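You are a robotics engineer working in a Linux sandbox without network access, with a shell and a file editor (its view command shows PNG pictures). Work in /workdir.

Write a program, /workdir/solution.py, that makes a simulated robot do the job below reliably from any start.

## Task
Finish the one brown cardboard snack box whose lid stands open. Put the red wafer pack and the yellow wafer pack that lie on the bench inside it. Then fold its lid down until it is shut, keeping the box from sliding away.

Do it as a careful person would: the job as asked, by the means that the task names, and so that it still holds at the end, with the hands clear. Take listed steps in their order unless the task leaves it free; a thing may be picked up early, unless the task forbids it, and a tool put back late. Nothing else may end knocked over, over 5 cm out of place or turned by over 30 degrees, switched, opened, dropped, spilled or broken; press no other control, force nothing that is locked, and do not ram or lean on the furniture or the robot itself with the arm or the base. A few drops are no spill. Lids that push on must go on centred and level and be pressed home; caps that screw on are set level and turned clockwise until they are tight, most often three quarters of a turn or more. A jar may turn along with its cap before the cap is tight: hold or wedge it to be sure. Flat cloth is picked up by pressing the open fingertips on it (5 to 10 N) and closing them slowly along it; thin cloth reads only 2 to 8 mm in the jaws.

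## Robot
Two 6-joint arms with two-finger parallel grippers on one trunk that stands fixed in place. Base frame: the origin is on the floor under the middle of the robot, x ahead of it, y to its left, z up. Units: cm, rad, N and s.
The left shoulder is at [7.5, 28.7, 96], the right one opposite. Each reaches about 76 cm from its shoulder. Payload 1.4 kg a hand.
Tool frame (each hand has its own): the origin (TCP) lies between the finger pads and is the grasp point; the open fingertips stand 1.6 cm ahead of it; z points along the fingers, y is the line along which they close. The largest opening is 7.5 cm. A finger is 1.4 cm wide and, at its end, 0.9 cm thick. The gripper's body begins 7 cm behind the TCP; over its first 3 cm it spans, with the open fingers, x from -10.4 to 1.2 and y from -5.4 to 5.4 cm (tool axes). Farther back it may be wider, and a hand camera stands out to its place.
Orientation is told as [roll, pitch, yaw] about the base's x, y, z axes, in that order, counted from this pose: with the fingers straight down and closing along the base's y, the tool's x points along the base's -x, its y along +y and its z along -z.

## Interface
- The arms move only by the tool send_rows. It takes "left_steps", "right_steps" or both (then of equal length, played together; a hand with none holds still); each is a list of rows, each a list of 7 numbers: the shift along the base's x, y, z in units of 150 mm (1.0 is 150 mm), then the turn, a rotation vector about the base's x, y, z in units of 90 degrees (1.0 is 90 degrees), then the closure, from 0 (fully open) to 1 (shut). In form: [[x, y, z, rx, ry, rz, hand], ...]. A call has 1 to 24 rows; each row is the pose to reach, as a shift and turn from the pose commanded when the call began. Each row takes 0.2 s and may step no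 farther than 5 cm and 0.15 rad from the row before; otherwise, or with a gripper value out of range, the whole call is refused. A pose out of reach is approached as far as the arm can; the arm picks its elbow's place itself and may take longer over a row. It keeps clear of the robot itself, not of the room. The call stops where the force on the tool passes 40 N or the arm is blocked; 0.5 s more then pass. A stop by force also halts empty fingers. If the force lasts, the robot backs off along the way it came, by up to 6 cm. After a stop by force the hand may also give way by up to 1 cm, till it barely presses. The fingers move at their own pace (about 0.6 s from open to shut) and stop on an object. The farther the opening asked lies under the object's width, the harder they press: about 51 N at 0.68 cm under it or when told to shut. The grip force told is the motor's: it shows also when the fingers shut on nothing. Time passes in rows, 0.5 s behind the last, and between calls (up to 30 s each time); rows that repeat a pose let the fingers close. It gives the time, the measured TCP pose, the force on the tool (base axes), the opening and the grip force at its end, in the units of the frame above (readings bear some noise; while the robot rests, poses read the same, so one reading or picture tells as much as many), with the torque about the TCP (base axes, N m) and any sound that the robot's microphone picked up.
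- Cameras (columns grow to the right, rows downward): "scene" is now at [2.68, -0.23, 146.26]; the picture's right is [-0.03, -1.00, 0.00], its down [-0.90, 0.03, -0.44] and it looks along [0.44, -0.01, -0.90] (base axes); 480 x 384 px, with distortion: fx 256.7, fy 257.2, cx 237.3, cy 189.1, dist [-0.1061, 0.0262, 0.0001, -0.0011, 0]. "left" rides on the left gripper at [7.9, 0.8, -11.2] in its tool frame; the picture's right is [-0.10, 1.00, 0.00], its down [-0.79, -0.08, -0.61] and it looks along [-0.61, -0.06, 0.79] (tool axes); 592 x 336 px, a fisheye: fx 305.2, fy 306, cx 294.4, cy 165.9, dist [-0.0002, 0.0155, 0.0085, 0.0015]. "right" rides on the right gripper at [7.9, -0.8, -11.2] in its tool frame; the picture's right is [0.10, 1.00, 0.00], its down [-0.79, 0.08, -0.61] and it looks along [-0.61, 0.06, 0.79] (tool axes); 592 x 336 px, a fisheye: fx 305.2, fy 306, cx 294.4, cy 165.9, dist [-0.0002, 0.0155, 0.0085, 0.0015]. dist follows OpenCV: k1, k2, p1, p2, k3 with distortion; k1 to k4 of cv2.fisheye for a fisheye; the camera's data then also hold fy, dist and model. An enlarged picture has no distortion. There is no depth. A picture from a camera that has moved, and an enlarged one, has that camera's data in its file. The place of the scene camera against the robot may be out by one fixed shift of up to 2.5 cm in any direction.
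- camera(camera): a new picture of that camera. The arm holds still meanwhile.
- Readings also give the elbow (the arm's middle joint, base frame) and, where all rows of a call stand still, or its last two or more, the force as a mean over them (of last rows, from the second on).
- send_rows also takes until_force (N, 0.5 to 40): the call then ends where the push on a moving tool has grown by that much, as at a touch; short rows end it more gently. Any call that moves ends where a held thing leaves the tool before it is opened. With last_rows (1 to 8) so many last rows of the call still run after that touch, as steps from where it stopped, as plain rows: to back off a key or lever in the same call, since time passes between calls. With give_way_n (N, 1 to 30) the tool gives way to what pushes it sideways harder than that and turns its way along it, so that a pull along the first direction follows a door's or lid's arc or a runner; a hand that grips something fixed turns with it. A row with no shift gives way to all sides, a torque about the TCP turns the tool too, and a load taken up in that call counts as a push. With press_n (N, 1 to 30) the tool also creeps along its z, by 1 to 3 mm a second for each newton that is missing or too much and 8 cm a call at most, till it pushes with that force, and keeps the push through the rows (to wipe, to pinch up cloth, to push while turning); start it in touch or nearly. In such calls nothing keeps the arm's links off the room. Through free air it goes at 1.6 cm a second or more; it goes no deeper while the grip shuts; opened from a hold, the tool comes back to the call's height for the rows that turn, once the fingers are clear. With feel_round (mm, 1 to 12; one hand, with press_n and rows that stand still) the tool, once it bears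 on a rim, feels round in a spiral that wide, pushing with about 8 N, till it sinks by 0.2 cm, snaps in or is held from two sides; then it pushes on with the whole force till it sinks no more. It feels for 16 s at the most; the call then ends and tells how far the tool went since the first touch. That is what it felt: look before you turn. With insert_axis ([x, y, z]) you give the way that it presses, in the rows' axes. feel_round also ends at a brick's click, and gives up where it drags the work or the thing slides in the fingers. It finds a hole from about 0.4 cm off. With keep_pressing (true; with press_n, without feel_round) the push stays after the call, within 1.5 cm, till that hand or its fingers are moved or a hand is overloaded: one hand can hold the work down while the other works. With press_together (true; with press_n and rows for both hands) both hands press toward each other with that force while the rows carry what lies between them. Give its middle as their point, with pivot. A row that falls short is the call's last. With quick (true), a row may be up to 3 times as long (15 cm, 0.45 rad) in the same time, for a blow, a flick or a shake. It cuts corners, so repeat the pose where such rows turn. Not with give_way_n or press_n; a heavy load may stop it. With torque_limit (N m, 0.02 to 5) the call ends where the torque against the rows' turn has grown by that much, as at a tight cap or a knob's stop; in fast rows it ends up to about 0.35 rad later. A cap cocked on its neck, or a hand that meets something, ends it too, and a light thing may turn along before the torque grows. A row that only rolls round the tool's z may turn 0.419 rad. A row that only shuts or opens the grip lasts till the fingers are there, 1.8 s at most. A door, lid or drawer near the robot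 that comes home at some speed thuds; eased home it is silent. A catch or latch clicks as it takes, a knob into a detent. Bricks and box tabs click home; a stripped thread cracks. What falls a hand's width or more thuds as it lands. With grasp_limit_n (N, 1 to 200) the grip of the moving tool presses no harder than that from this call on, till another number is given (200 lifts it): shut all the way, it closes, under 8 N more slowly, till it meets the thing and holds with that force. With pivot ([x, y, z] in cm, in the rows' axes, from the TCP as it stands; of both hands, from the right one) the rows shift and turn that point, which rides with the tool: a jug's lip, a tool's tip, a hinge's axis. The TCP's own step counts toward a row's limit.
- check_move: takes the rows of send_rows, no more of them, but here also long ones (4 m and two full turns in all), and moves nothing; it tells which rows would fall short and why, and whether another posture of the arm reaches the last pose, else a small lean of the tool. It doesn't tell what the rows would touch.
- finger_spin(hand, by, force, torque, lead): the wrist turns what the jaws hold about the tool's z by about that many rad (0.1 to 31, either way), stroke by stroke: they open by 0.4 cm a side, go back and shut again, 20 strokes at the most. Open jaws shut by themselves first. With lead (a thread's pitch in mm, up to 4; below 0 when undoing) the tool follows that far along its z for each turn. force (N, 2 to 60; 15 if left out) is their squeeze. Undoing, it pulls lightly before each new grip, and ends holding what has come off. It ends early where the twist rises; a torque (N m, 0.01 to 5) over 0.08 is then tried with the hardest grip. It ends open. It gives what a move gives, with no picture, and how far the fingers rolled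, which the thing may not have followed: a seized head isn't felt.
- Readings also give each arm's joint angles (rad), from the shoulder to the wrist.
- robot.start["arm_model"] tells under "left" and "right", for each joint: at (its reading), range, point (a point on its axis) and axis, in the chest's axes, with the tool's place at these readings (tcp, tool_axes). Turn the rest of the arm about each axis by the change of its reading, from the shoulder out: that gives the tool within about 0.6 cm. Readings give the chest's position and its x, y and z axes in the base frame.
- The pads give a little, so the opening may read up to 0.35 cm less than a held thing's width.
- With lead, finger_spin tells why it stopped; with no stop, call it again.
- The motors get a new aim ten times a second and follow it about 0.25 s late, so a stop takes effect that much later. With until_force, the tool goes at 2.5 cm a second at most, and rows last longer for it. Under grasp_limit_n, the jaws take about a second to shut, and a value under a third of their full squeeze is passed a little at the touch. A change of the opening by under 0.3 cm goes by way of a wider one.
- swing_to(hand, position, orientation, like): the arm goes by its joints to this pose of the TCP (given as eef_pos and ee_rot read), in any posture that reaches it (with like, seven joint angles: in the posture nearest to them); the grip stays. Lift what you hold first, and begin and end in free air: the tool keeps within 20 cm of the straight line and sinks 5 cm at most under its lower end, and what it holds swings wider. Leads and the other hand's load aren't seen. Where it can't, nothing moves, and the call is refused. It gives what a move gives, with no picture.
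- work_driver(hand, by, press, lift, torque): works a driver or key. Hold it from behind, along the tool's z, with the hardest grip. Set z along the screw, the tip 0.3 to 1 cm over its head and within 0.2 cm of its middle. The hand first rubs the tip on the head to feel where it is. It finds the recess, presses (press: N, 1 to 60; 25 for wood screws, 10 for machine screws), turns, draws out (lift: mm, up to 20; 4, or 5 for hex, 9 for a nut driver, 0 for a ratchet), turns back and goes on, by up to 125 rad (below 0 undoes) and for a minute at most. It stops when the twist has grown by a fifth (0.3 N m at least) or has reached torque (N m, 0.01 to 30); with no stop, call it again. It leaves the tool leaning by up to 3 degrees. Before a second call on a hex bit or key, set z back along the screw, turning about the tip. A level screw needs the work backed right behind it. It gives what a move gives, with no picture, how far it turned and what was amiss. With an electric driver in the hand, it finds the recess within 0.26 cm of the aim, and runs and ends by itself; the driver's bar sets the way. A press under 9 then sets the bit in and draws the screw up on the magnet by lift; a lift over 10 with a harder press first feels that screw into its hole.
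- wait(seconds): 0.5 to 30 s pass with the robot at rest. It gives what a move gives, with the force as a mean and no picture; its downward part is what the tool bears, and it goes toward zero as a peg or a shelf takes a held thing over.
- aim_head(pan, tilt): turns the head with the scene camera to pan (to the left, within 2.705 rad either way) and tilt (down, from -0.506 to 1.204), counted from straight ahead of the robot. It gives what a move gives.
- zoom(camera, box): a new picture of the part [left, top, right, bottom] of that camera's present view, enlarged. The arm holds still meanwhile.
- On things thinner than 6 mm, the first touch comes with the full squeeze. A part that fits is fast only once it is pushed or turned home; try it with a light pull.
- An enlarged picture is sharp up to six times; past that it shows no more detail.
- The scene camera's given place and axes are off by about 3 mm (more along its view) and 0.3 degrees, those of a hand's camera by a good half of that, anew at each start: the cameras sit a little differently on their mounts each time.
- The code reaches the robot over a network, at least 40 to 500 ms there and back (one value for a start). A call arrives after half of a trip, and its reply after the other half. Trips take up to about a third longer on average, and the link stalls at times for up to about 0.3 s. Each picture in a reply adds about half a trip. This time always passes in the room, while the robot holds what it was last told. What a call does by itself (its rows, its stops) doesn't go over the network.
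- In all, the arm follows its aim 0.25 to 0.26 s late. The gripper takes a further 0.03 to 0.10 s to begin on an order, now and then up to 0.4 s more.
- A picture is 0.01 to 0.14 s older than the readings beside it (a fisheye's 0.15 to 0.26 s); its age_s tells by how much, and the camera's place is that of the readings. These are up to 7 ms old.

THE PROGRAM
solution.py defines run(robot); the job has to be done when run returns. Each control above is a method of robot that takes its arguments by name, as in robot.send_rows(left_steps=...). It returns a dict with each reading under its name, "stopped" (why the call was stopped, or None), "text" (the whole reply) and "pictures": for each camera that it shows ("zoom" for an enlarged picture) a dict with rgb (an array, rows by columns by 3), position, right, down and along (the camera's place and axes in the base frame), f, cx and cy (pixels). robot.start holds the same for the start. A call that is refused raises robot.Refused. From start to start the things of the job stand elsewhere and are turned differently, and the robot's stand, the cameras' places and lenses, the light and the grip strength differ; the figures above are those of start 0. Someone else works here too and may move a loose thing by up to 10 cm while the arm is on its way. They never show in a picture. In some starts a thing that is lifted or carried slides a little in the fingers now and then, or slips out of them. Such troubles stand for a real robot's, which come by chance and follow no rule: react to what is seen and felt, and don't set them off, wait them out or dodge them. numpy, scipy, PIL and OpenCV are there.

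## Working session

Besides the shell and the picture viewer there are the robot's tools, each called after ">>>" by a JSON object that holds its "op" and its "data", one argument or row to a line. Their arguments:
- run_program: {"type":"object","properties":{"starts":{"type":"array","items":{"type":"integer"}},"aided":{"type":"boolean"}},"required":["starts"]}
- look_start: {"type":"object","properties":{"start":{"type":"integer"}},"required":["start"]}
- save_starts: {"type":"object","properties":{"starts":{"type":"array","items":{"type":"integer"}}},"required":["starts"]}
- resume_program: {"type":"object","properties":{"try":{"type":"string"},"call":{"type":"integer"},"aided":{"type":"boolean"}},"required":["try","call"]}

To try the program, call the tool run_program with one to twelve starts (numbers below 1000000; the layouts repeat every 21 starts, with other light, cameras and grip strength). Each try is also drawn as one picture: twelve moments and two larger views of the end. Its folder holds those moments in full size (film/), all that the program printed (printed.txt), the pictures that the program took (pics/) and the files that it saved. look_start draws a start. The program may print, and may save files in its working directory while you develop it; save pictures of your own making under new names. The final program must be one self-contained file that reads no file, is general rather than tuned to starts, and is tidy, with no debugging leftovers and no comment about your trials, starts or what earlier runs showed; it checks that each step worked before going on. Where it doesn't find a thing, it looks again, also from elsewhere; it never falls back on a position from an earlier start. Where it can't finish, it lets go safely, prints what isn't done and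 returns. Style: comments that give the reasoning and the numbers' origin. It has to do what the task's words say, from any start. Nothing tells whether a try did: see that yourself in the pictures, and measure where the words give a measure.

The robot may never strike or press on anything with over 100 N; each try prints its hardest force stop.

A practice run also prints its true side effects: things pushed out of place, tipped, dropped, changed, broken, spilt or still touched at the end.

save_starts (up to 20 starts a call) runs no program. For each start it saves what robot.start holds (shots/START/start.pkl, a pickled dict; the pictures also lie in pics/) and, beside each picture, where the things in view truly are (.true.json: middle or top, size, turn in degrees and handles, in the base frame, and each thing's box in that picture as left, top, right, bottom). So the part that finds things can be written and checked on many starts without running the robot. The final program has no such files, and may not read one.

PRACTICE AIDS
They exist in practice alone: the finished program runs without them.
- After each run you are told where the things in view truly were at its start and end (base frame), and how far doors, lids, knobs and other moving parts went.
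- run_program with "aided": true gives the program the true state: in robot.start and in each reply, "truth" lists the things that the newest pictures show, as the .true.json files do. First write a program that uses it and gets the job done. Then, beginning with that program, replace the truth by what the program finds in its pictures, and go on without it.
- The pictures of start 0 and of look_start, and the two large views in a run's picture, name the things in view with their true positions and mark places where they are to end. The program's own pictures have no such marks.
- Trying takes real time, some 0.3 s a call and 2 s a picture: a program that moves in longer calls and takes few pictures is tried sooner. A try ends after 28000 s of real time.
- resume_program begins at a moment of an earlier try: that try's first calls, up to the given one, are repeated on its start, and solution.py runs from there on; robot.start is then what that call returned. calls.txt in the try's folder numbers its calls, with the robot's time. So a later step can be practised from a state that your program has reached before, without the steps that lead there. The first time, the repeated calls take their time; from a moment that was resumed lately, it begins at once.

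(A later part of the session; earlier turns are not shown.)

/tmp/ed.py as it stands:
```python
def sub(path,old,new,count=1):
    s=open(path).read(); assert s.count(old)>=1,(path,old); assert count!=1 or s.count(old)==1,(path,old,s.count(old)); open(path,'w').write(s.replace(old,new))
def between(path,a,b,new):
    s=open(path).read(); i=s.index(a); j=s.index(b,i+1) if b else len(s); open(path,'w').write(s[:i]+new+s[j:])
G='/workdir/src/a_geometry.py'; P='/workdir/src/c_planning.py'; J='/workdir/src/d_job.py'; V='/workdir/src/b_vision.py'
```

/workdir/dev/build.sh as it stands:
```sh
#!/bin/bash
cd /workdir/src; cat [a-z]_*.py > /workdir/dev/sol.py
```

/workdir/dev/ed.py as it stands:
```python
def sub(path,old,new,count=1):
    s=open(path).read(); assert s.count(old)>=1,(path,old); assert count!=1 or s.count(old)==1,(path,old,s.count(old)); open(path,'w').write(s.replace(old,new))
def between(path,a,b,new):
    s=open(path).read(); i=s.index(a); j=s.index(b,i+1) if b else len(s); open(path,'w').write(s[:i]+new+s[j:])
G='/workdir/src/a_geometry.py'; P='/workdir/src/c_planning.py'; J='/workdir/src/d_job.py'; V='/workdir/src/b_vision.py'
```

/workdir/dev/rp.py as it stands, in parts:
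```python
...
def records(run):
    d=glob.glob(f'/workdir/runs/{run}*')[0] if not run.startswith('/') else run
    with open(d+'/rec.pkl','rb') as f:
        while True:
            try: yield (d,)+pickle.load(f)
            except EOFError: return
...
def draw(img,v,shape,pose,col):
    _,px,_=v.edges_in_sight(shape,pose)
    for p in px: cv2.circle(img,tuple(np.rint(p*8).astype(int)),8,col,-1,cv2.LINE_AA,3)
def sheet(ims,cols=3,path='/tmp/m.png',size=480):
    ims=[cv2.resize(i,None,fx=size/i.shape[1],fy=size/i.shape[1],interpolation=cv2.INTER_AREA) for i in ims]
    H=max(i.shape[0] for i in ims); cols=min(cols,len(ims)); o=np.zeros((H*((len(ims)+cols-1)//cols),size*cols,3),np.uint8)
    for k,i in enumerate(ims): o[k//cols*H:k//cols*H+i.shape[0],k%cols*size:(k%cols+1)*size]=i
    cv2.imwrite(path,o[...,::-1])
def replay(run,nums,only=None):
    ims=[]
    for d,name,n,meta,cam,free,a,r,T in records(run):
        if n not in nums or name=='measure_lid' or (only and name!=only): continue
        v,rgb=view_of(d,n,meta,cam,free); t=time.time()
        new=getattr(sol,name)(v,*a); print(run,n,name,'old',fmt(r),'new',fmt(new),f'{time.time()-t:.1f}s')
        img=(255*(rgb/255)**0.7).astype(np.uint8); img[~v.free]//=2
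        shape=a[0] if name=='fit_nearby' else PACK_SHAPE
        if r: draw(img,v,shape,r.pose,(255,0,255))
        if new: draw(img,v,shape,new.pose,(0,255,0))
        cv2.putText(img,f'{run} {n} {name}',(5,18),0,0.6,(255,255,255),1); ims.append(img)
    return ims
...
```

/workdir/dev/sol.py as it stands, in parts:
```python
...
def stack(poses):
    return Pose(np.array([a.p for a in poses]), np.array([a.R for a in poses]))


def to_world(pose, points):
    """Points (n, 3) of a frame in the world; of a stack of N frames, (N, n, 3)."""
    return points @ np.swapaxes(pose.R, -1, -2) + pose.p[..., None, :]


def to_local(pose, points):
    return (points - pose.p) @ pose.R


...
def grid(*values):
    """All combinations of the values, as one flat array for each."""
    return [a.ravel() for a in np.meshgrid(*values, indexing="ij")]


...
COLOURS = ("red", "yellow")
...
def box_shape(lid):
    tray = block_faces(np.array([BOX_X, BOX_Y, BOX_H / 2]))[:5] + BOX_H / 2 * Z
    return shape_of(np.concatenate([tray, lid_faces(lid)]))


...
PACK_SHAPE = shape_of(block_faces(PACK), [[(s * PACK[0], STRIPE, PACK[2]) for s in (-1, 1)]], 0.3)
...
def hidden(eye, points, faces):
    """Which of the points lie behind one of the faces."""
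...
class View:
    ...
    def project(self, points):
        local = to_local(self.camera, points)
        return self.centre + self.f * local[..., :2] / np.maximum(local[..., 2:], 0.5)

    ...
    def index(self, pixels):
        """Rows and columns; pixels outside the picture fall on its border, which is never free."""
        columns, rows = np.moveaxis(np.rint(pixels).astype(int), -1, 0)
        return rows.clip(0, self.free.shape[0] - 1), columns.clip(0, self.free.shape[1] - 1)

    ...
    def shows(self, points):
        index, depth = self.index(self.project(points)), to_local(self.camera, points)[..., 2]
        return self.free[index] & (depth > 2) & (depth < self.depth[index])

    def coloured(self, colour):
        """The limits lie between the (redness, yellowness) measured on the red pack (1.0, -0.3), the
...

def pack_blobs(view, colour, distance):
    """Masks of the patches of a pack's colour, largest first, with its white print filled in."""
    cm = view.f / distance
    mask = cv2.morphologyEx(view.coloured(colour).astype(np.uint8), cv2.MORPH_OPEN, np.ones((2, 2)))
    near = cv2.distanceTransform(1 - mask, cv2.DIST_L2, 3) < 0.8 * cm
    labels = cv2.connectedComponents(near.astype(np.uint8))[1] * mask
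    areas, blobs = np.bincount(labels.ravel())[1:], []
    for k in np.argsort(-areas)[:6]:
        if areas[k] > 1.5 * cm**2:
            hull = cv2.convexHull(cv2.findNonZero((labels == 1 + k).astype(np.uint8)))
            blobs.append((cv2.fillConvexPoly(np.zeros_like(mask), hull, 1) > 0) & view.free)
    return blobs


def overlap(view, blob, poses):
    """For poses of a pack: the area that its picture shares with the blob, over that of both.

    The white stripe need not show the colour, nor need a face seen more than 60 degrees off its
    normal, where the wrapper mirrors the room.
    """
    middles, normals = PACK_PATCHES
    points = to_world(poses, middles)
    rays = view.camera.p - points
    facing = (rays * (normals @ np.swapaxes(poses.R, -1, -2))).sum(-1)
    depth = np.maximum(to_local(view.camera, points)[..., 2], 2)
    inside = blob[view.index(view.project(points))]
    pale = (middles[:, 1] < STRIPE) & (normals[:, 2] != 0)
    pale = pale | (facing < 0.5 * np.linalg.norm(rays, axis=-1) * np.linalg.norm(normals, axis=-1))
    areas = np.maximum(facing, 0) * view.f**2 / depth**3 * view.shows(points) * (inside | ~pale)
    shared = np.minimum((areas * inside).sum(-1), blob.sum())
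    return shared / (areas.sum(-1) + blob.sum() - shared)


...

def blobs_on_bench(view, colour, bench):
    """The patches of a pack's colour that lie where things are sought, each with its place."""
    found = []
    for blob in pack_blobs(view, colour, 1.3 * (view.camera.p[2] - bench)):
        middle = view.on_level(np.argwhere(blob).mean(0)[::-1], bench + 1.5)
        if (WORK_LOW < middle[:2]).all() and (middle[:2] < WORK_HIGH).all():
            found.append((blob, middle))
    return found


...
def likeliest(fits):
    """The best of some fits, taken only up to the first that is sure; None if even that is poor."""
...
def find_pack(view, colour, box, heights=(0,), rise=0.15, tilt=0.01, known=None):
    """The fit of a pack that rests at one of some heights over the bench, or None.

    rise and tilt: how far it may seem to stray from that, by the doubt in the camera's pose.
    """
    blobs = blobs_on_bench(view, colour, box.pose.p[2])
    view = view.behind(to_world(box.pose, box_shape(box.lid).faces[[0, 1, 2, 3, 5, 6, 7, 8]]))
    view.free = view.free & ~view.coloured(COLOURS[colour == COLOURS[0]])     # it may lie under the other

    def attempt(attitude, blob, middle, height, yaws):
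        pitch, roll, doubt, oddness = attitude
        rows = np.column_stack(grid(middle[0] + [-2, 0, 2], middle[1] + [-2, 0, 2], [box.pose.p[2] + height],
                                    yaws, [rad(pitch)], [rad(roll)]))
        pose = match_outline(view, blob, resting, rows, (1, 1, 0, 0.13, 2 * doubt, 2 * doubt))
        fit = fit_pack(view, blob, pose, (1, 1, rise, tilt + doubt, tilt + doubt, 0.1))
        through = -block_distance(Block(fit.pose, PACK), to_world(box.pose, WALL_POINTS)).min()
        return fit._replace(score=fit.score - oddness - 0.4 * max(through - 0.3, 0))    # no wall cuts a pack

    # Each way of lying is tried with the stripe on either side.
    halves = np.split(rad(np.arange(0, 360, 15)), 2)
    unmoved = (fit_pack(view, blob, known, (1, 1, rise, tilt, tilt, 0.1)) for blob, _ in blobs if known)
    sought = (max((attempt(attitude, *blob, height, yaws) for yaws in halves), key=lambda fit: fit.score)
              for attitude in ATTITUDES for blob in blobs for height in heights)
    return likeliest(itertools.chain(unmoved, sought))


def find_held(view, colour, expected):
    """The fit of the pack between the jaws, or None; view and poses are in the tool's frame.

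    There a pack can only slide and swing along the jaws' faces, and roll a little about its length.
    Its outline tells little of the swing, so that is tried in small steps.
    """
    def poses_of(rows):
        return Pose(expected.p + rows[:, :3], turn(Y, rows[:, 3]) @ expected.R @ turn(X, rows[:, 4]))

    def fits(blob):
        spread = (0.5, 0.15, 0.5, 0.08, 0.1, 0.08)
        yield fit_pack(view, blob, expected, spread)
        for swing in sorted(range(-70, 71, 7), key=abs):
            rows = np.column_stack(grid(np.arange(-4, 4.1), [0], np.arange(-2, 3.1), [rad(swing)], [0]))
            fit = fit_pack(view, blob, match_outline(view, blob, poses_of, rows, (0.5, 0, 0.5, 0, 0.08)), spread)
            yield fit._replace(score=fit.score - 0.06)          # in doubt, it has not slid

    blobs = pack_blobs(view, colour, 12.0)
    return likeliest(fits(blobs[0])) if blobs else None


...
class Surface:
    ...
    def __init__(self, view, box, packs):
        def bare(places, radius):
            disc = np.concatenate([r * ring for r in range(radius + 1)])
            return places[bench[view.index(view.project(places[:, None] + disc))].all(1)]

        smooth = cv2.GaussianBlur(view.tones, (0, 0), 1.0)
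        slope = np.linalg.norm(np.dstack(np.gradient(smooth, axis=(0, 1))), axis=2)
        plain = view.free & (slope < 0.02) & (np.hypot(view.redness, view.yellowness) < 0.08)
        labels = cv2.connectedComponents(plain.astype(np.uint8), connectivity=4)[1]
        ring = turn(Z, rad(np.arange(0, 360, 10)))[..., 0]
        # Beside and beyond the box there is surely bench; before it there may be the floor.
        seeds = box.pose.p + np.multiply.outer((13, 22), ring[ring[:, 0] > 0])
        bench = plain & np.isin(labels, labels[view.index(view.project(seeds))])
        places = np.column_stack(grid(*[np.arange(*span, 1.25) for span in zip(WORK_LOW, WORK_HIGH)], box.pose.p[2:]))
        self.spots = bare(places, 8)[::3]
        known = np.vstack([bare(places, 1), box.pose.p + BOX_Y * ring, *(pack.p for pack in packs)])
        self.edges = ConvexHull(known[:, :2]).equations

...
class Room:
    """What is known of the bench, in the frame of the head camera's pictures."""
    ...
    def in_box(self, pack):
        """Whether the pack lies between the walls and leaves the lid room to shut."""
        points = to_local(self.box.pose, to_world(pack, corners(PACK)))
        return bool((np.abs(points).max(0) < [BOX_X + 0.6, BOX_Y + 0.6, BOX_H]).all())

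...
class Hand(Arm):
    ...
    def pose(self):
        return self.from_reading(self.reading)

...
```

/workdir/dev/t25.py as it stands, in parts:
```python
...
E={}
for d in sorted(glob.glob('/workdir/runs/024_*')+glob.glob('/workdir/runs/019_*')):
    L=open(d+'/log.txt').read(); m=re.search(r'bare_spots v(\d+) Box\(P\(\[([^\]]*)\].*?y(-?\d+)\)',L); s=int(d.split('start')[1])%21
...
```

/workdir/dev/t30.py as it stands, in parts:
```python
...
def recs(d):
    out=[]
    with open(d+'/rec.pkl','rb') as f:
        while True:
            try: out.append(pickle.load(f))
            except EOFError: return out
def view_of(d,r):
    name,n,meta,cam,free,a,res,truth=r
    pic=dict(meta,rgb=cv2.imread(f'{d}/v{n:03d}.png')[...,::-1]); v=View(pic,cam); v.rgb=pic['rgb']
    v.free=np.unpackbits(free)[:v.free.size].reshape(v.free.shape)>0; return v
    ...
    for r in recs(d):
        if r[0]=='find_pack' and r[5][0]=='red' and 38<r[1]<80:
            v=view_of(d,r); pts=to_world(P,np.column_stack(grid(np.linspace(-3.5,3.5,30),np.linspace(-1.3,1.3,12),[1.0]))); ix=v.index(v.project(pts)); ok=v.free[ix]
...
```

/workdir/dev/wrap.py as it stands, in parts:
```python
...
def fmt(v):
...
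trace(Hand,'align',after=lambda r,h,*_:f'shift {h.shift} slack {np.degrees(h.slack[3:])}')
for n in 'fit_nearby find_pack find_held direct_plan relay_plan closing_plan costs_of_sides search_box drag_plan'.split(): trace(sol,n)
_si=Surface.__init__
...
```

View /tmp/m.png

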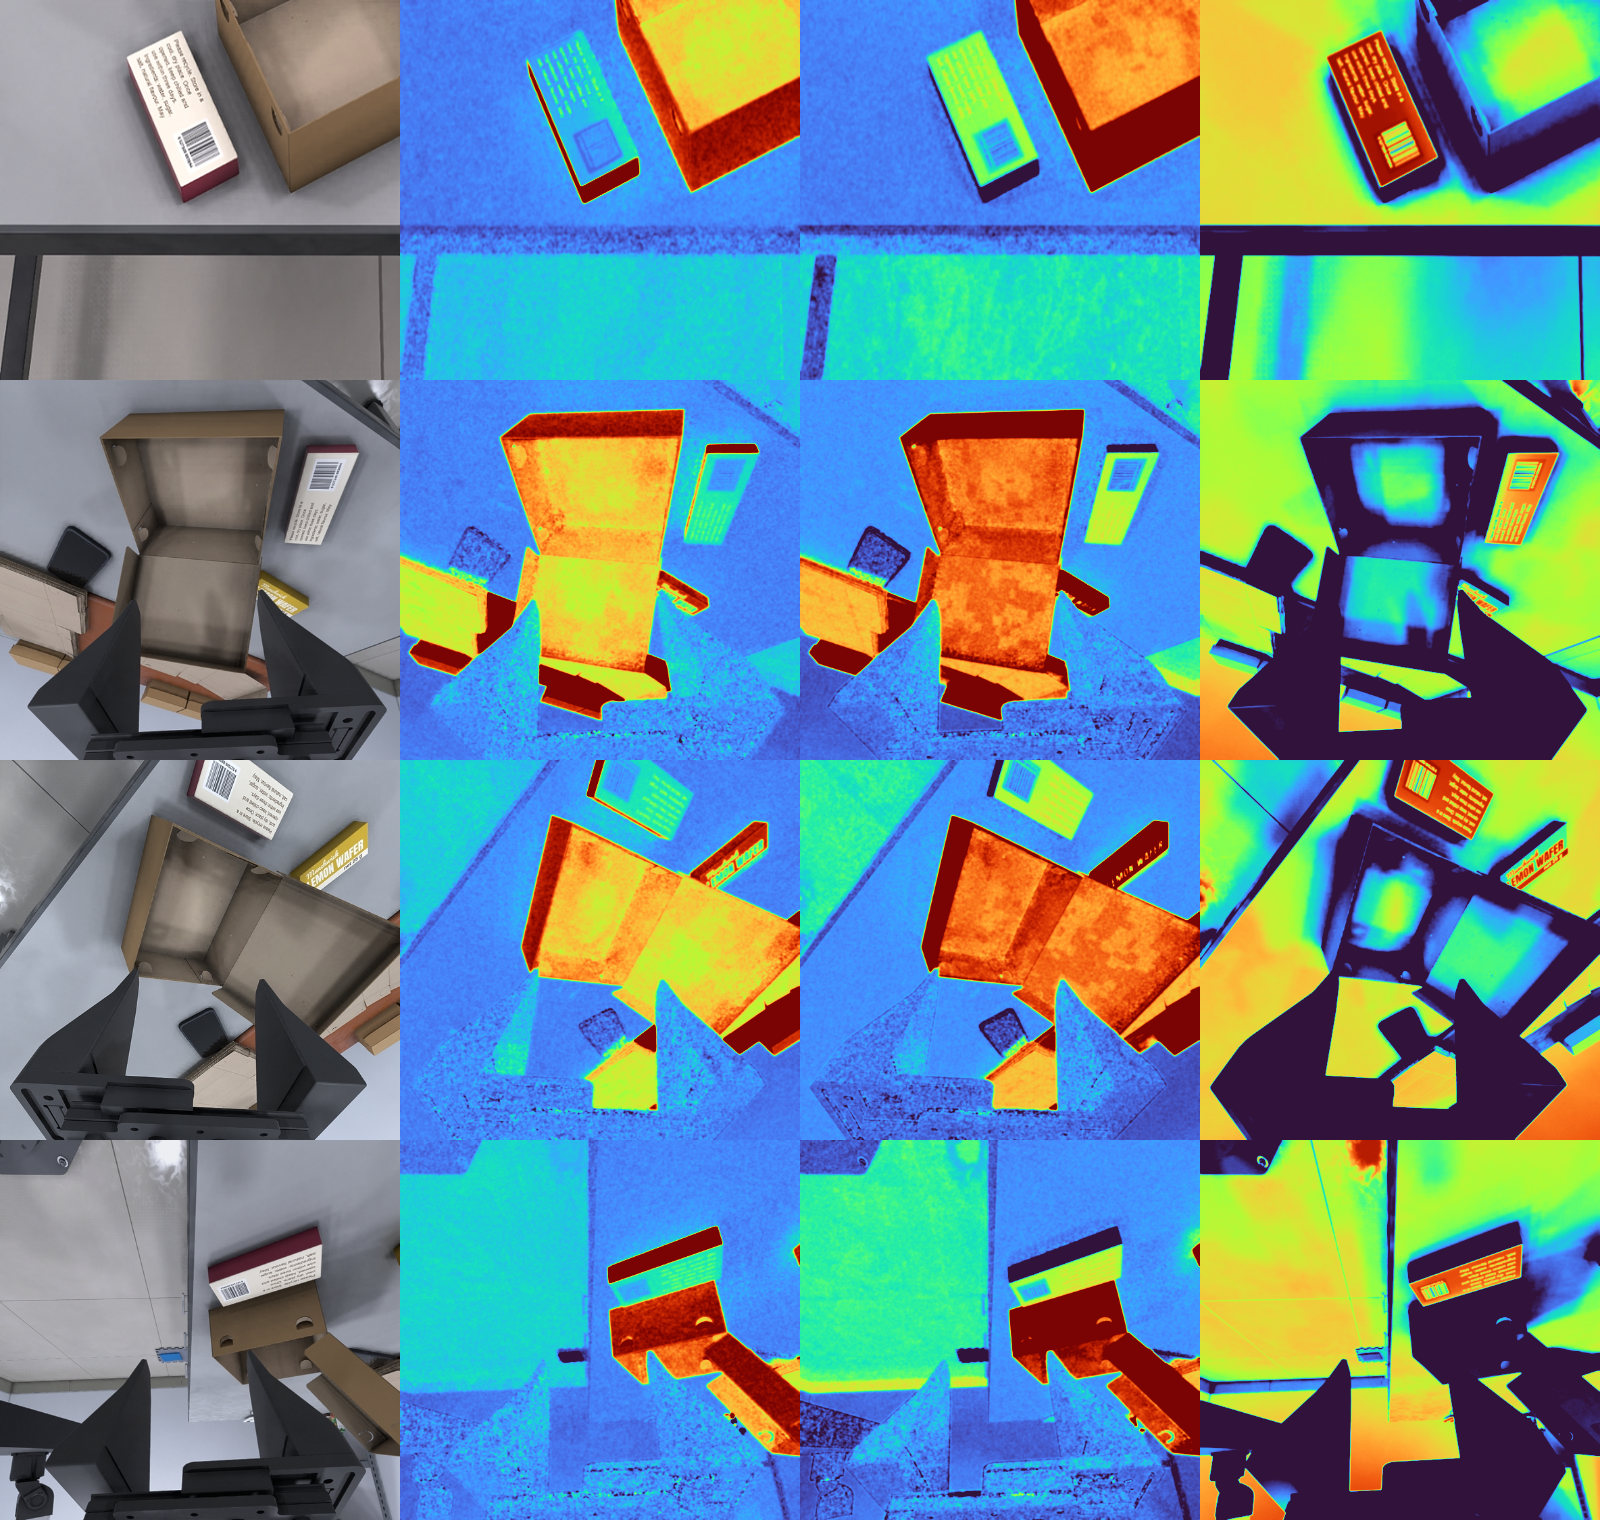

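```bash
cd /workdir/dev; export OMP_NUM_THREADS=1 OPENBLAS_NUM_THREADS=1; cat > t32.py <<'E'
from t30 import *
import multiprocessing as mp
def one(d):
    out=[]
    try: R=recs(d)
    except Exception as e: return out
    for r in R:
        name,n,meta,cam,free,a,res,T=r
        if name not in('find_pack','find_held') or not res or res.score<0.95: continue
        v=view_of(d,r); pts=to_world(res.pose,np.column_stack(grid(np.linspace(-4,4,30),[-1.7,-1.55,-1.4],[1.0]))); 
        ok=v.shows(pts)
        kind='held' if name=='find_held' else 'head' if v.free.shape[0]<500 else 'hand'
        if name=='find_pack':
            box=a[1]; ok&=~hidden(to_local(box.pose,v.camera.p),to_local(box.pose,pts),box_shape(box.lid).faces)
            if Room(box,{}).in_box(res.pose): kind+='box'
        if ok.sum()<30: continue
        t=v.tones[v.index(v.project(pts[ok]))]/[1,1.5,1.5]; t=t[t[:,0]>np.percentile(t[:,0],50)]
        grey=np.hypot(v.redness,v.yellowness)<0.08; b=np.percentile(v.tones[grey&v.free][:,0],[50,75])
        card=v.free&(v.redness>0.04)&(v.redness<0.2)&(v.yellowness>0.06)&(v.yellowness<0.3)
        c=v.tones[card]/[1,1.5,1.5]; c=np.median(c[c[:,0]>np.percentile(c[:,0],90)],0) if len(c)>3000 else np.full(3,np.nan)
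        m=np.median(t,0); out.append((kind,a[0],*m,m[0]-b[0],m[0]-b[1],c[0]-b[1],c[1],c[2]))
    return out
with mp.Pool(2) as p: O=sum(p.map(one,sorted(glob.glob('/workdir/runs/028_*')+glob.glob('/workdir/runs/025_*')+glob.glob('/workdir/runs/024_*'))),[])
for k in ('head','hand','held','handbox'):
  for col in COLOURS:
    A=np.array([o[2:] for o in O if o[0]==k and o[1]==col]); print(k,col,len(A),'  tone r y d50 d75 | card d75 r y'); print(np.nanpercentile(A,[3,50,97],axis=0))
E
python3 t32.py
```

```text
head red 21   tone r y d50 d75 | card d75 r y
[[ 5.34 -0.03  0.01  0.24  0.23 -0.32  0.09  0.12]
 [ 5.55  0.02  0.05  0.33  0.31 -0.11  0.1   0.14]
 [ 5.59  0.05  0.09  0.43  0.38  0.04  0.14  0.21]]
head yellow 38   tone r y d50 d75 | card d75 r y
[[ 5.16 -0.05 -0.    0.07 -0.06 -0.33  0.05  0.1 ]
 [ 5.54  0.01  0.05  0.32  0.3  -0.09  0.08  0.14]
 [ 5.59  0.12  0.76  0.36  0.35  0.22  0.12  0.26]]
hand red 70   tone r y d50 d75 | card d75 r y
[[ 5.07 -0.    0.   -0.01 -0.1   0.03  0.05  0.08]
 [ 5.39  0.03  0.07  0.3   0.21  0.08  0.09  0.11]
 [ 5.57  0.05  0.08  0.56  0.41  0.22  0.1   0.12]]
hand yellow 69   tone r y d50 d75 | card d75 r y
[[ 5.08  0.    0.03 -0.01 -0.09  0.04  0.04  0.08]
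 [ 5.36  0.04  0.07  0.26  0.17  0.12  0.05  0.11]
 [ 5.58  0.06  0.1   0.43  0.33  0.22  0.09  0.17]]
held red 39   tone r y d50 d75 | card d75 r y
[[ 4.92  0.01  0.04 -0.17 -0.27 -0.38  0.07  0.11]
 [ 5.21  0.04  0.08  0.03 -0.03  0.04  0.09  0.12]
 [ 5.47  0.07  0.11  0.37  0.21  0.17  0.11  0.15]]
held yellow 41   tone r y d50 d75 | card d75 r y
[[ 4.95  0.02  0.04 -0.21 -0.26 -0.33  0.05  0.1 ]
 [ 5.2   0.04  0.07  0.05 -0.01  0.01  0.09  0.11]
 [ 5.47  0.07  0.17  0.31  0.22  0.15  0.1   0.14]]
handbox red 22   tone r y d50 d75 | card d75 r y
[[ 4.72  0.    0.06 -0.39 -0.44 -0.17  0.09  0.11]
 [ 5.39  0.05  0.09  0.18  0.14  0.    0.09  0.12]
 [ 5.55  0.12  0.15  0.32  0.27  0.03  0.1   0.14]]
handbox yellow 18   tone r y d50 d75 | card d75 r y
[[ 5.   -0.04  0.03 -0.1  -0.13 -0.1   0.08  0.12]
 [ 5.37  0.05  0.09  0.24  0.2   0.02  0.09  0.12]
 [ 5.58  0.06  0.11  0.31  0.27  0.04  0.1   0.15]]
```

```bash
cd /workdir/dev; export OMP_NUM_THREADS=1 OPENBLAS_NUM_THREADS=1; mkdir -p src_v28; cp ../src/*.py src_v28/; cp sol.py sol_v28.py; python3 - <<'E'
from ed import *
between(V,"def pack_blobs(","def overlap(",'''def grown(mask, pixels):
    return cv2.distanceTransform((~mask).astype(np.uint8), cv2.DIST_L2, 3) <= pixels


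def filled(mask):
    hull = cv2.convexHull(cv2.findNonZero(mask.astype(np.uint8)))
    return cv2.fillConvexPoly(np.zeros(mask.shape, np.uint8), hull, 1) > 0


def steepness(tones):
    return np.linalg.norm(np.dstack(np.gradient(tones, axis=(0, 1))), axis=2)


def pack_backs(view, cm):
    """Masks of what may be the back of a pack that has fallen on its face.  Its cream is too like the
    bench and the card to tell, but it is an even patch of which a quarter is fine dark print."""
    wiped = cv2.morphologyEx(view.tones, cv2.MORPH_CLOSE, np.ones((int(0.5 * cm) | 1,) * 2))
    even = view.free & (steepness(wiped) < 0.015) & (np.hypot(view.redness, view.yellowness) < 0.2)
    labels = cv2.connectedComponents(even.astype(np.uint8), connectivity=4)[1]
    areas, printed = (np.bincount(labels[even], weights) for weights in (None, (wiped - view.tones)[even, 0] > 0.15))
    return [grown(filled(labels == k), 3) for k in np.flatnonzero((areas > 8 * cm**2) & (printed > 0.08 * areas))]


def pack_blobs(view, colour, distance, expected=None):
    """Masks of the patches of a pack's colour, largest first, with its white print filled in.  Then
    come backs with their sides, if those have that colour or the pack is expected there."""
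    cm = view.f / distance
    mask = cv2.morphologyEx(view.coloured(colour).astype(np.uint8), cv2.MORPH_OPEN, np.ones((2, 2))) > 0
    labels = cv2.connectedComponents(grown(mask, 0.8 * cm).astype(np.uint8))[1] * mask
    areas = np.bincount(labels.ravel())[1:]
    blobs = [labels == 1 + k for k in np.argsort(-areas)[:6] if areas[k] > 1.5 * cm**2]
    blobs += [back | mask & grown(back, 2.2 * cm) for back in pack_backs(view, cm)
              if (mask & grown(back, 0.4 * cm)).any() or expected and back[view.index(view.project(expected.p))]]
    return [filled(blob) & view.free for blob in blobs]


''')
sub(V,'''def blobs_on_bench(view, colour, bench):''','''def blobs_on_bench(view, colour, bench, expected=None):''')
sub(V,'''pack_blobs(view, colour, 1.3 * (view.camera.p[2] - bench)):''','''pack_blobs(view, colour, 1.3 * (view.camera.p[2] - bench), expected):''')
sub(V,'''blobs_on_bench(view, colour, box.pose.p[2])''','''blobs_on_bench(view, colour, box.pose.p[2], known)''')
sub(V,'''    blobs = pack_blobs(view, colour, 12.0)
    return likeliest(fits(blobs[0])) if blobs else None
''','''    blobs = pack_blobs(view, colour, 12.0, expected)
    return likeliest(fits(max(blobs, key=lambda blob: overlap(view, blob, stack([expected]))[0]))) if blobs else None
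''')
sub(V,'''        smooth = cv2.GaussianBlur(view.tones, (0, 0), 1.0)
        slope = np.linalg.norm(np.dstack(np.gradient(smooth, axis=(0, 1))), axis=2)
''','''        slope = steepness(cv2.GaussianBlur(view.tones, (0, 0), 1.0))
''')
E
bash build.sh; cat > t33.py <<'E'
from rp import *
ims=[]
for arg in sys.argv[1:]:
  run,nums,*only=arg.split(':'); nums=[int(x) for x in nums.split(',')]
  for d,name,n,meta,cam,free,a,r,T in records(run):
    if n not in nums or name not in('find_pack','find_held'): continue
    v,rgb=view_of(d,n,meta,cam,free); t=time.time(); new=getattr(sol,name)(v,*a); print(run,n,name,a[0],'old',fmt(r),'new',fmt(new),f'{time.time()-t:.1f}s')
    cm=v.f/(12 if name=='find_held' else 1.3*(v.camera.p[2]-a[1].pose.p[2])); img=rgb.copy(); img[~v.free]//=2
    for b in sol.pack_backs(v,cm): cv2.drawContours(img,cv2.findContours(b.astype(np.uint8),0,1)[0],-1,(0,0,255),2)
    if new: draw(img,v,PACK_SHAPE,new.pose,(0,255,0))
    cv2.putText(img,f'{run} {n} {new and round(new.score,2)}',(5,18),0,0.6,(255,255,255),1); ims.append(img)
sheet(ims,4,size=400)
E
python3 t33.py 030:39,41,44,48,53,56,60,66,74,76,79,82
```

```text
030 39 find_pack red old None new Fit(1.00 n177 P([47.9  9.5 73.2] z[-0.01  0.    1.  ] y27)) 0.4s
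030 41 find_pack red old None new None 0.1s
030 44 find_pack red old None new Fit(0.95 n177 P([48.1  9.5 72.8] z[-0.02 -0.02  1.  ] y27)) 0.8s
030 48 find_pack red old None new None 0.1s
030 53 find_pack red old None new Fit(0.91 n104 P([48.1  9.9 72.7] z[-0.03 -0.01  1.  ] y-154)) 12.2s
030 56 find_pack red old None new None 0.1s
030 60 find_pack red old Fit(0.67 n26 P([41.3  9.3 77.1] z[-0.46  0.18  0.87] y-90)) new Fit(0.67 n26 P([41.3  9.3 77.1] z[-0.46  0.18  0.87] y-90)) 4.5s
030 66 find_pack red old None new Fit(0.90 n158 P([47.2 10.3 73.7] z[ 0.04 -0.14  0.99] y-152)) 27.7s
030 74 find_pack red old None new Fit(0.99 n177 P([47.9  9.5 73.2] z[-0.01  0.    1.  ] y-153)) 0.6s
030 76 find_pack red old None new None 5.7s
030 79 find_pack red old None new None 0.2s
030 82 find_pack red old Fit(0.79 n30 P([46.9 14.8 79. ] z[ 0.85 -0.43  0.32] y-21)) new Fit(1.03 n91 P([48.   9.4 73. ] z[-0.02  0.01  1.  ] y-153)) 1.1s
```

View /tmp/m.png

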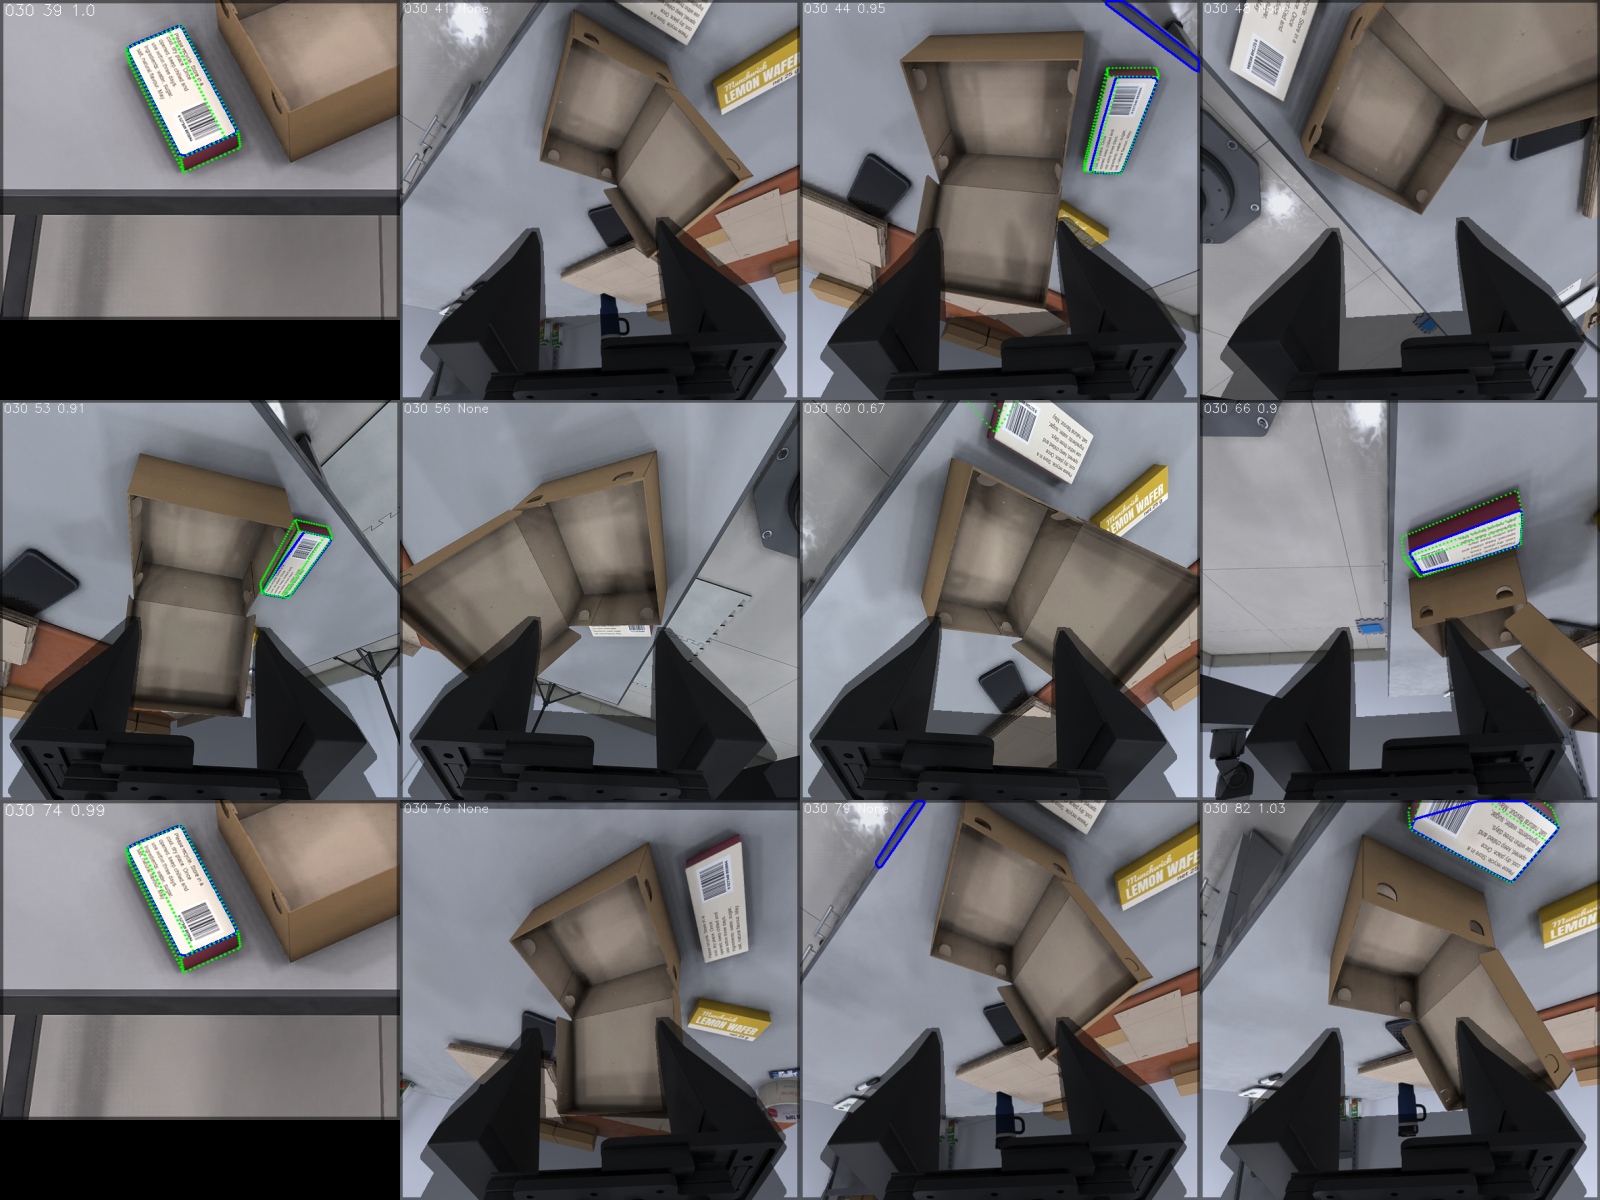

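```bash
cd /workdir/dev; export OMP_NUM_THREADS=1 OPENBLAS_NUM_THREADS=1; cat > t34.py <<'E'
from rp import *
ims=[]
for arg in sys.argv[1:]:
  run,nums,*only=arg.split(':'); nums=[int(x) for x in nums.split(',')]
  for d,name,n,meta,cam,free,a,r,T in records(run):
    if n not in nums or name not in('find_pack','find_held'): continue
    v,rgb=view_of(d,n,meta,cam,free); cm=v.f/(12 if name=='find_held' else 1.3*(v.camera.p[2]-a[1].pose.p[2]))
    wiped = cv2.morphologyEx(v.tones, cv2.MORPH_CLOSE, np.ones((int(0.5 * cm) | 1,) * 2)); s=steepness(wiped)
    even = v.free & (s < 0.015) & (np.hypot(v.redness, v.yellowness) < 0.2)
    labels = cv2.connectedComponents(even.astype(np.uint8), connectivity=4)[1]; col=np.random.default_rng(0).integers(60,255,(labels.max()+1,3)).astype(np.uint8); col[0]=0
    g=lambda a,lo,hi: cv2.applyColorMap(np.clip((a-lo)/(hi-lo)*255,0,255).astype(np.uint8),cv2.COLORMAP_TURBO)[...,::-1]
    print(n,cm); ims+=[rgb,g(s,0,0.05),col[labels],g((wiped-v.tones)[...,0],0,0.4)]
sheet(ims,4,size=400)
E
python3 t34.py 030:48,60,76
```

```text
48 9.532011273080006
60 10.071193388818571
76 10.368673960012098
```

View /tmp/m.png

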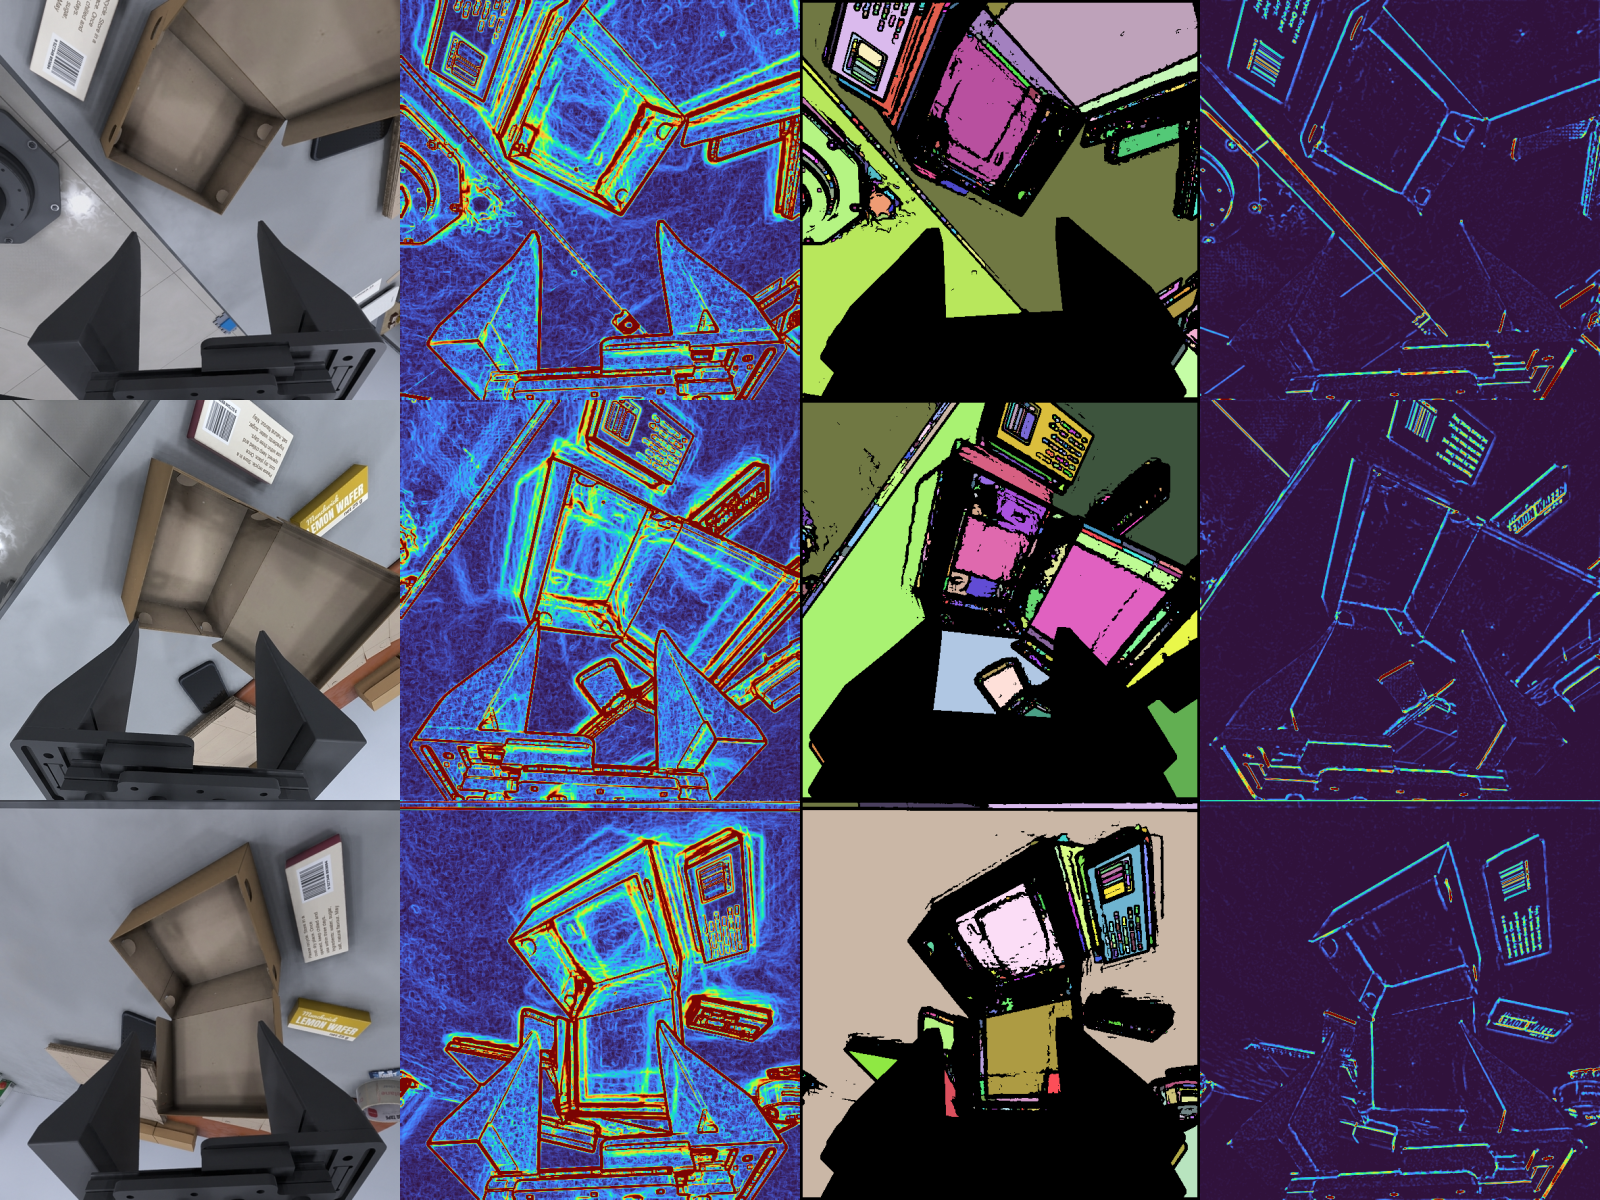

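```bash
cd /workdir/dev; export OMP_NUM_THREADS=1 OPENBLAS_NUM_THREADS=1; python3 - <<'E'
from ed import *
between(V,"def pack_backs(","def pack_blobs(",'''def pack_backs(view, cm):
    """Masks of what may be the back of a pack that has fallen on its face.  Its cream is too like the
    bench and the card to tell, but it is an even patch of which a fifth is fine dark print."""
    wiped = cv2.morphologyEx(view.tones, cv2.MORPH_CLOSE, np.ones((int(0.7 * cm) | 1,) * 2))
    printed = (wiped - view.tones)[..., 0] > 0.12
    even = view.free & (steepness(wiped) < 0.015) & (np.hypot(view.redness, view.yellowness) < 0.22)
    labels = cv2.connectedComponents(even.astype(np.uint8), connectivity=4)[1]
    areas = np.bincount(labels[even]) / cm**2
    patches = [filled(labels == k) for k in np.flatnonzero((areas > 6) & (areas < 150))]
    return [grown(patch, 3) for patch in patches if 0.1 < printed[patch].mean() < 0.5]


''')
E
bash build.sh; python3 t33.py 030:39,41,44,48,53,56,60,66,74,76,79,82
```

```text
030 39 find_pack red old None new Fit(1.00 n177 P([47.9  9.5 73.2] z[-0.01  0.    1.  ] y27)) 0.5s
030 41 find_pack red old None new None 0.2s
030 44 find_pack red old None new Fit(0.95 n177 P([48.1  9.5 72.8] z[-0.02 -0.02  1.  ] y27)) 1.7s
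030 48 find_pack red old None new None 0.2s
030 53 find_pack red old None new Fit(0.91 n104 P([48.1  9.9 72.7] z[-0.03 -0.01  1.  ] y-154)) 17.1s
030 56 find_pack red old None new None 0.2s
030 60 find_pack red old Fit(0.67 n26 P([41.3  9.3 77.1] z[-0.46  0.18  0.87] y-90)) new Fit(1.00 n141 P([48.1  9.6 72.9] z[-0.02 -0.01  1.  ] y-153)) 1.3s
030 66 find_pack red old None new Fit(0.90 n158 P([47.2 10.3 73.7] z[ 0.04 -0.14  0.99] y-152)) 23.4s
030 74 find_pack red old None new Fit(1.00 n177 P([47.9  9.5 73.2] z[-0.01  0.    1.  ] y27)) 0.5s
030 76 find_pack red old None new Fit(0.97 n141 P([48.   9.5 73. ] z[-0.02  0.    1.  ] y-153)) 0.8s
030 79 find_pack red old None new None 0.1s
030 82 find_pack red old Fit(0.79 n30 P([46.9 14.8 79. ] z[ 0.85 -0.43  0.32] y-21)) new Fit(1.03 n91 P([48.   9.4 73. ] z[-0.02  0.01  1.  ] y-153)) 0.9s
```

View /tmp/m.png

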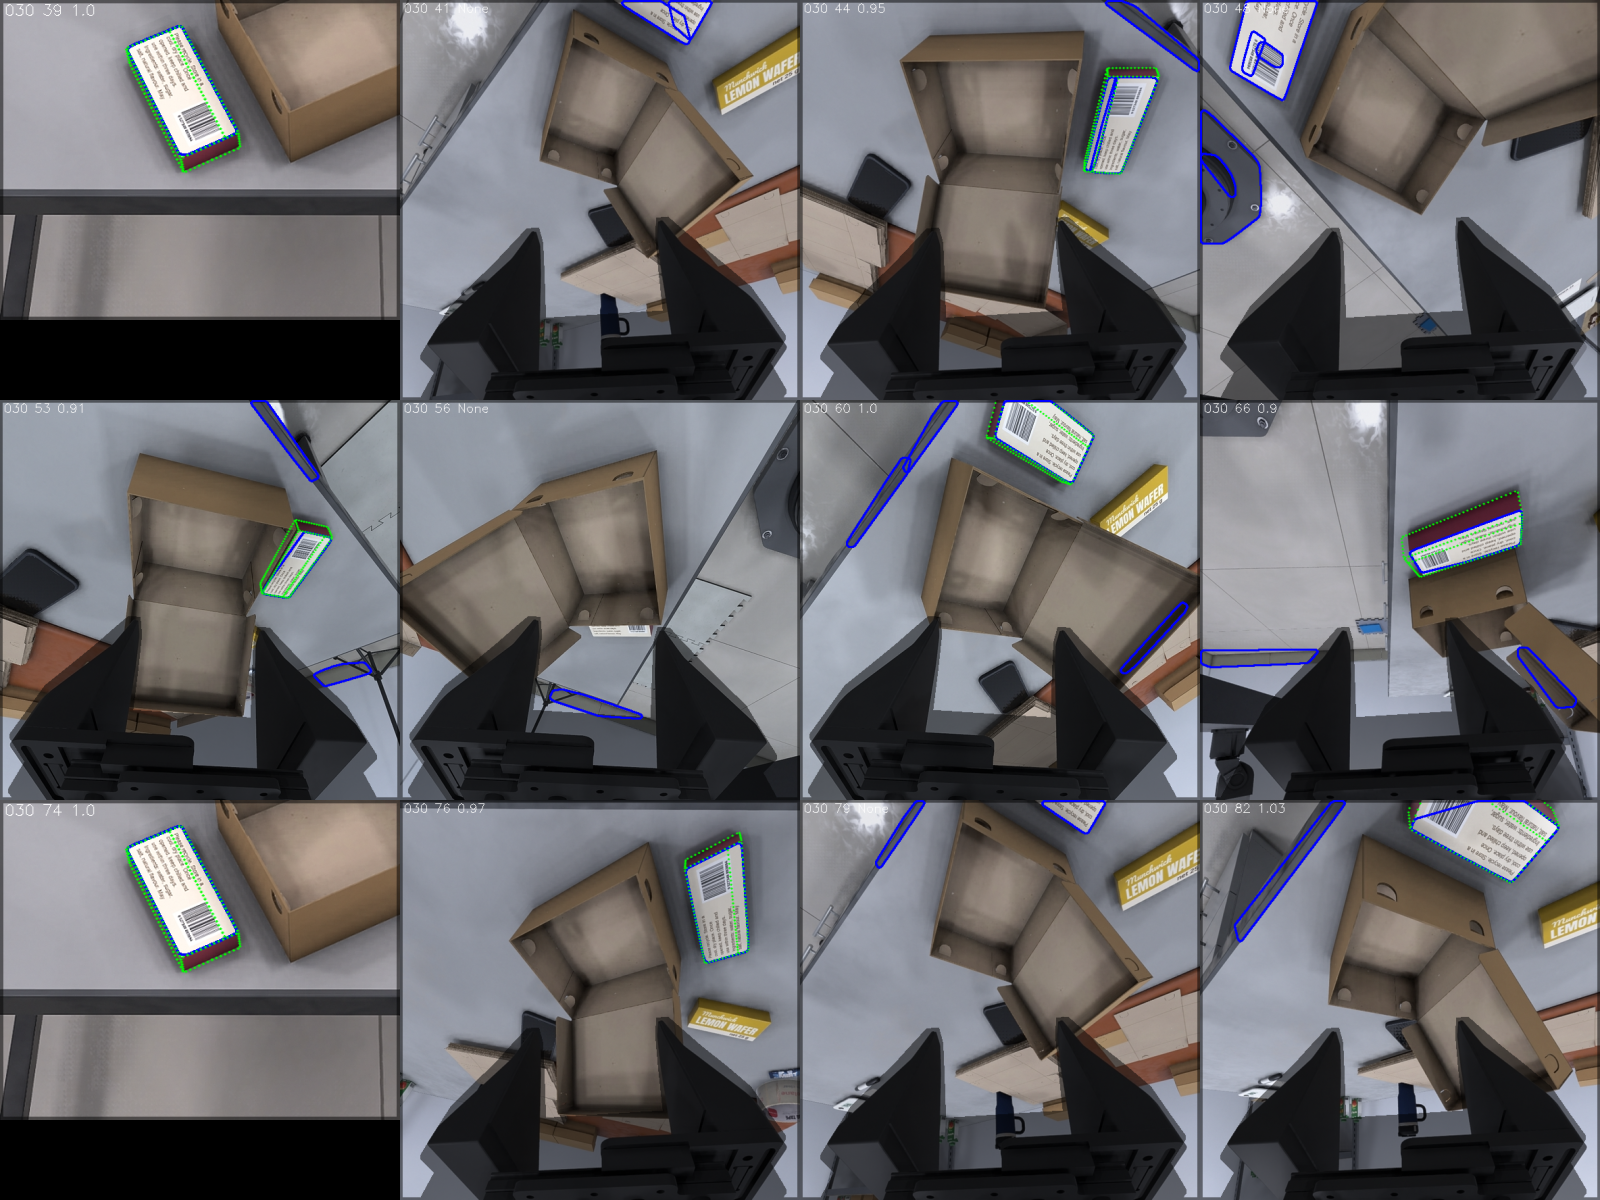

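```bash
cd /workdir/dev; export OMP_NUM_THREADS=1 OPENBLAS_NUM_THREADS=1; python3 - <<'E'
from ed import *
sub(V,'''    return [grown(patch, 3) for patch in patches if 0.1 < printed[patch].mean() < 0.5]
''','''    return [grown(patch, 3) for patch in patches if 0.1 < printed[patch].mean() < 0.5 and not grown(~patch, cm).all()]
''')
E
bash build.sh; cat > t35.py <<'E'
from rp import *
import multiprocessing as mp
def one(d):
    out=[]; T0=0; N=0; nb=0
    for d,name,n,meta,cam,free,a,r,T in records(d):
        if name not in('find_pack','find_held'): continue
        v,rgb=view_of(d,n,meta,cam,free); t=time.process_time(); new=getattr(sol,name)(v,*a); t=time.process_time()-t; T0+=t; N+=1
        if bool(new)!=bool(r) or new and (abs(new.score-r.score)>0.03 or np.linalg.norm(new.pose.p-r.pose.p)>0.15): out.append(f'  {d[14:]} {n} {name} {a[0]} old {fmt(r)} new {fmt(new)} {t:.1f}s')
    return f'{d[14:]} {N} calls {T0:.0f}s'+''.join('\n'+o for o in out)
with mp.Pool(2) as p: print('\n'.join(p.map(one,sum([sorted(glob.glob(f'/workdir/runs/{r}_*')) for r in sys.argv[1:]],[]),1)))
E
time python3 t35.py 028 029 026
```

```text
028_start126 15 calls 6s
028_start127 15 calls 23s
028_start128 15 calls 7s
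028_start129 15 calls 7s
028_start131 15 calls 5s
028_start133 15 calls 29s
028_start134 17 calls 7s
028_start135 15 calls 5s
028_start136 15 calls 28s
028_start138 15 calls 4s
028_start140 17 calls 5s
028_start145 17 calls 25s
029_start151 23 calls 44s
029_start152 24 calls 7s
029_start153 17 calls 27s
029_start161 24 calls 7s
026_start42 21 calls 52s
026_start45 22 calls 39s
026_start48 17 calls 7s
026_start50 23 calls 24s
026_start53 34 calls 58s
026_start56 15 calls 4s
real	4m5.455s
user	7m25.937s
sys	0m2.535s
```

```bash
cd /workdir/dev; echo '[{"drop":[-9.5,1]},{"drop":[-9.5,1]},{"drop":[-9.5,1]}]' > scenarios.json
```

```text
(no output)
```

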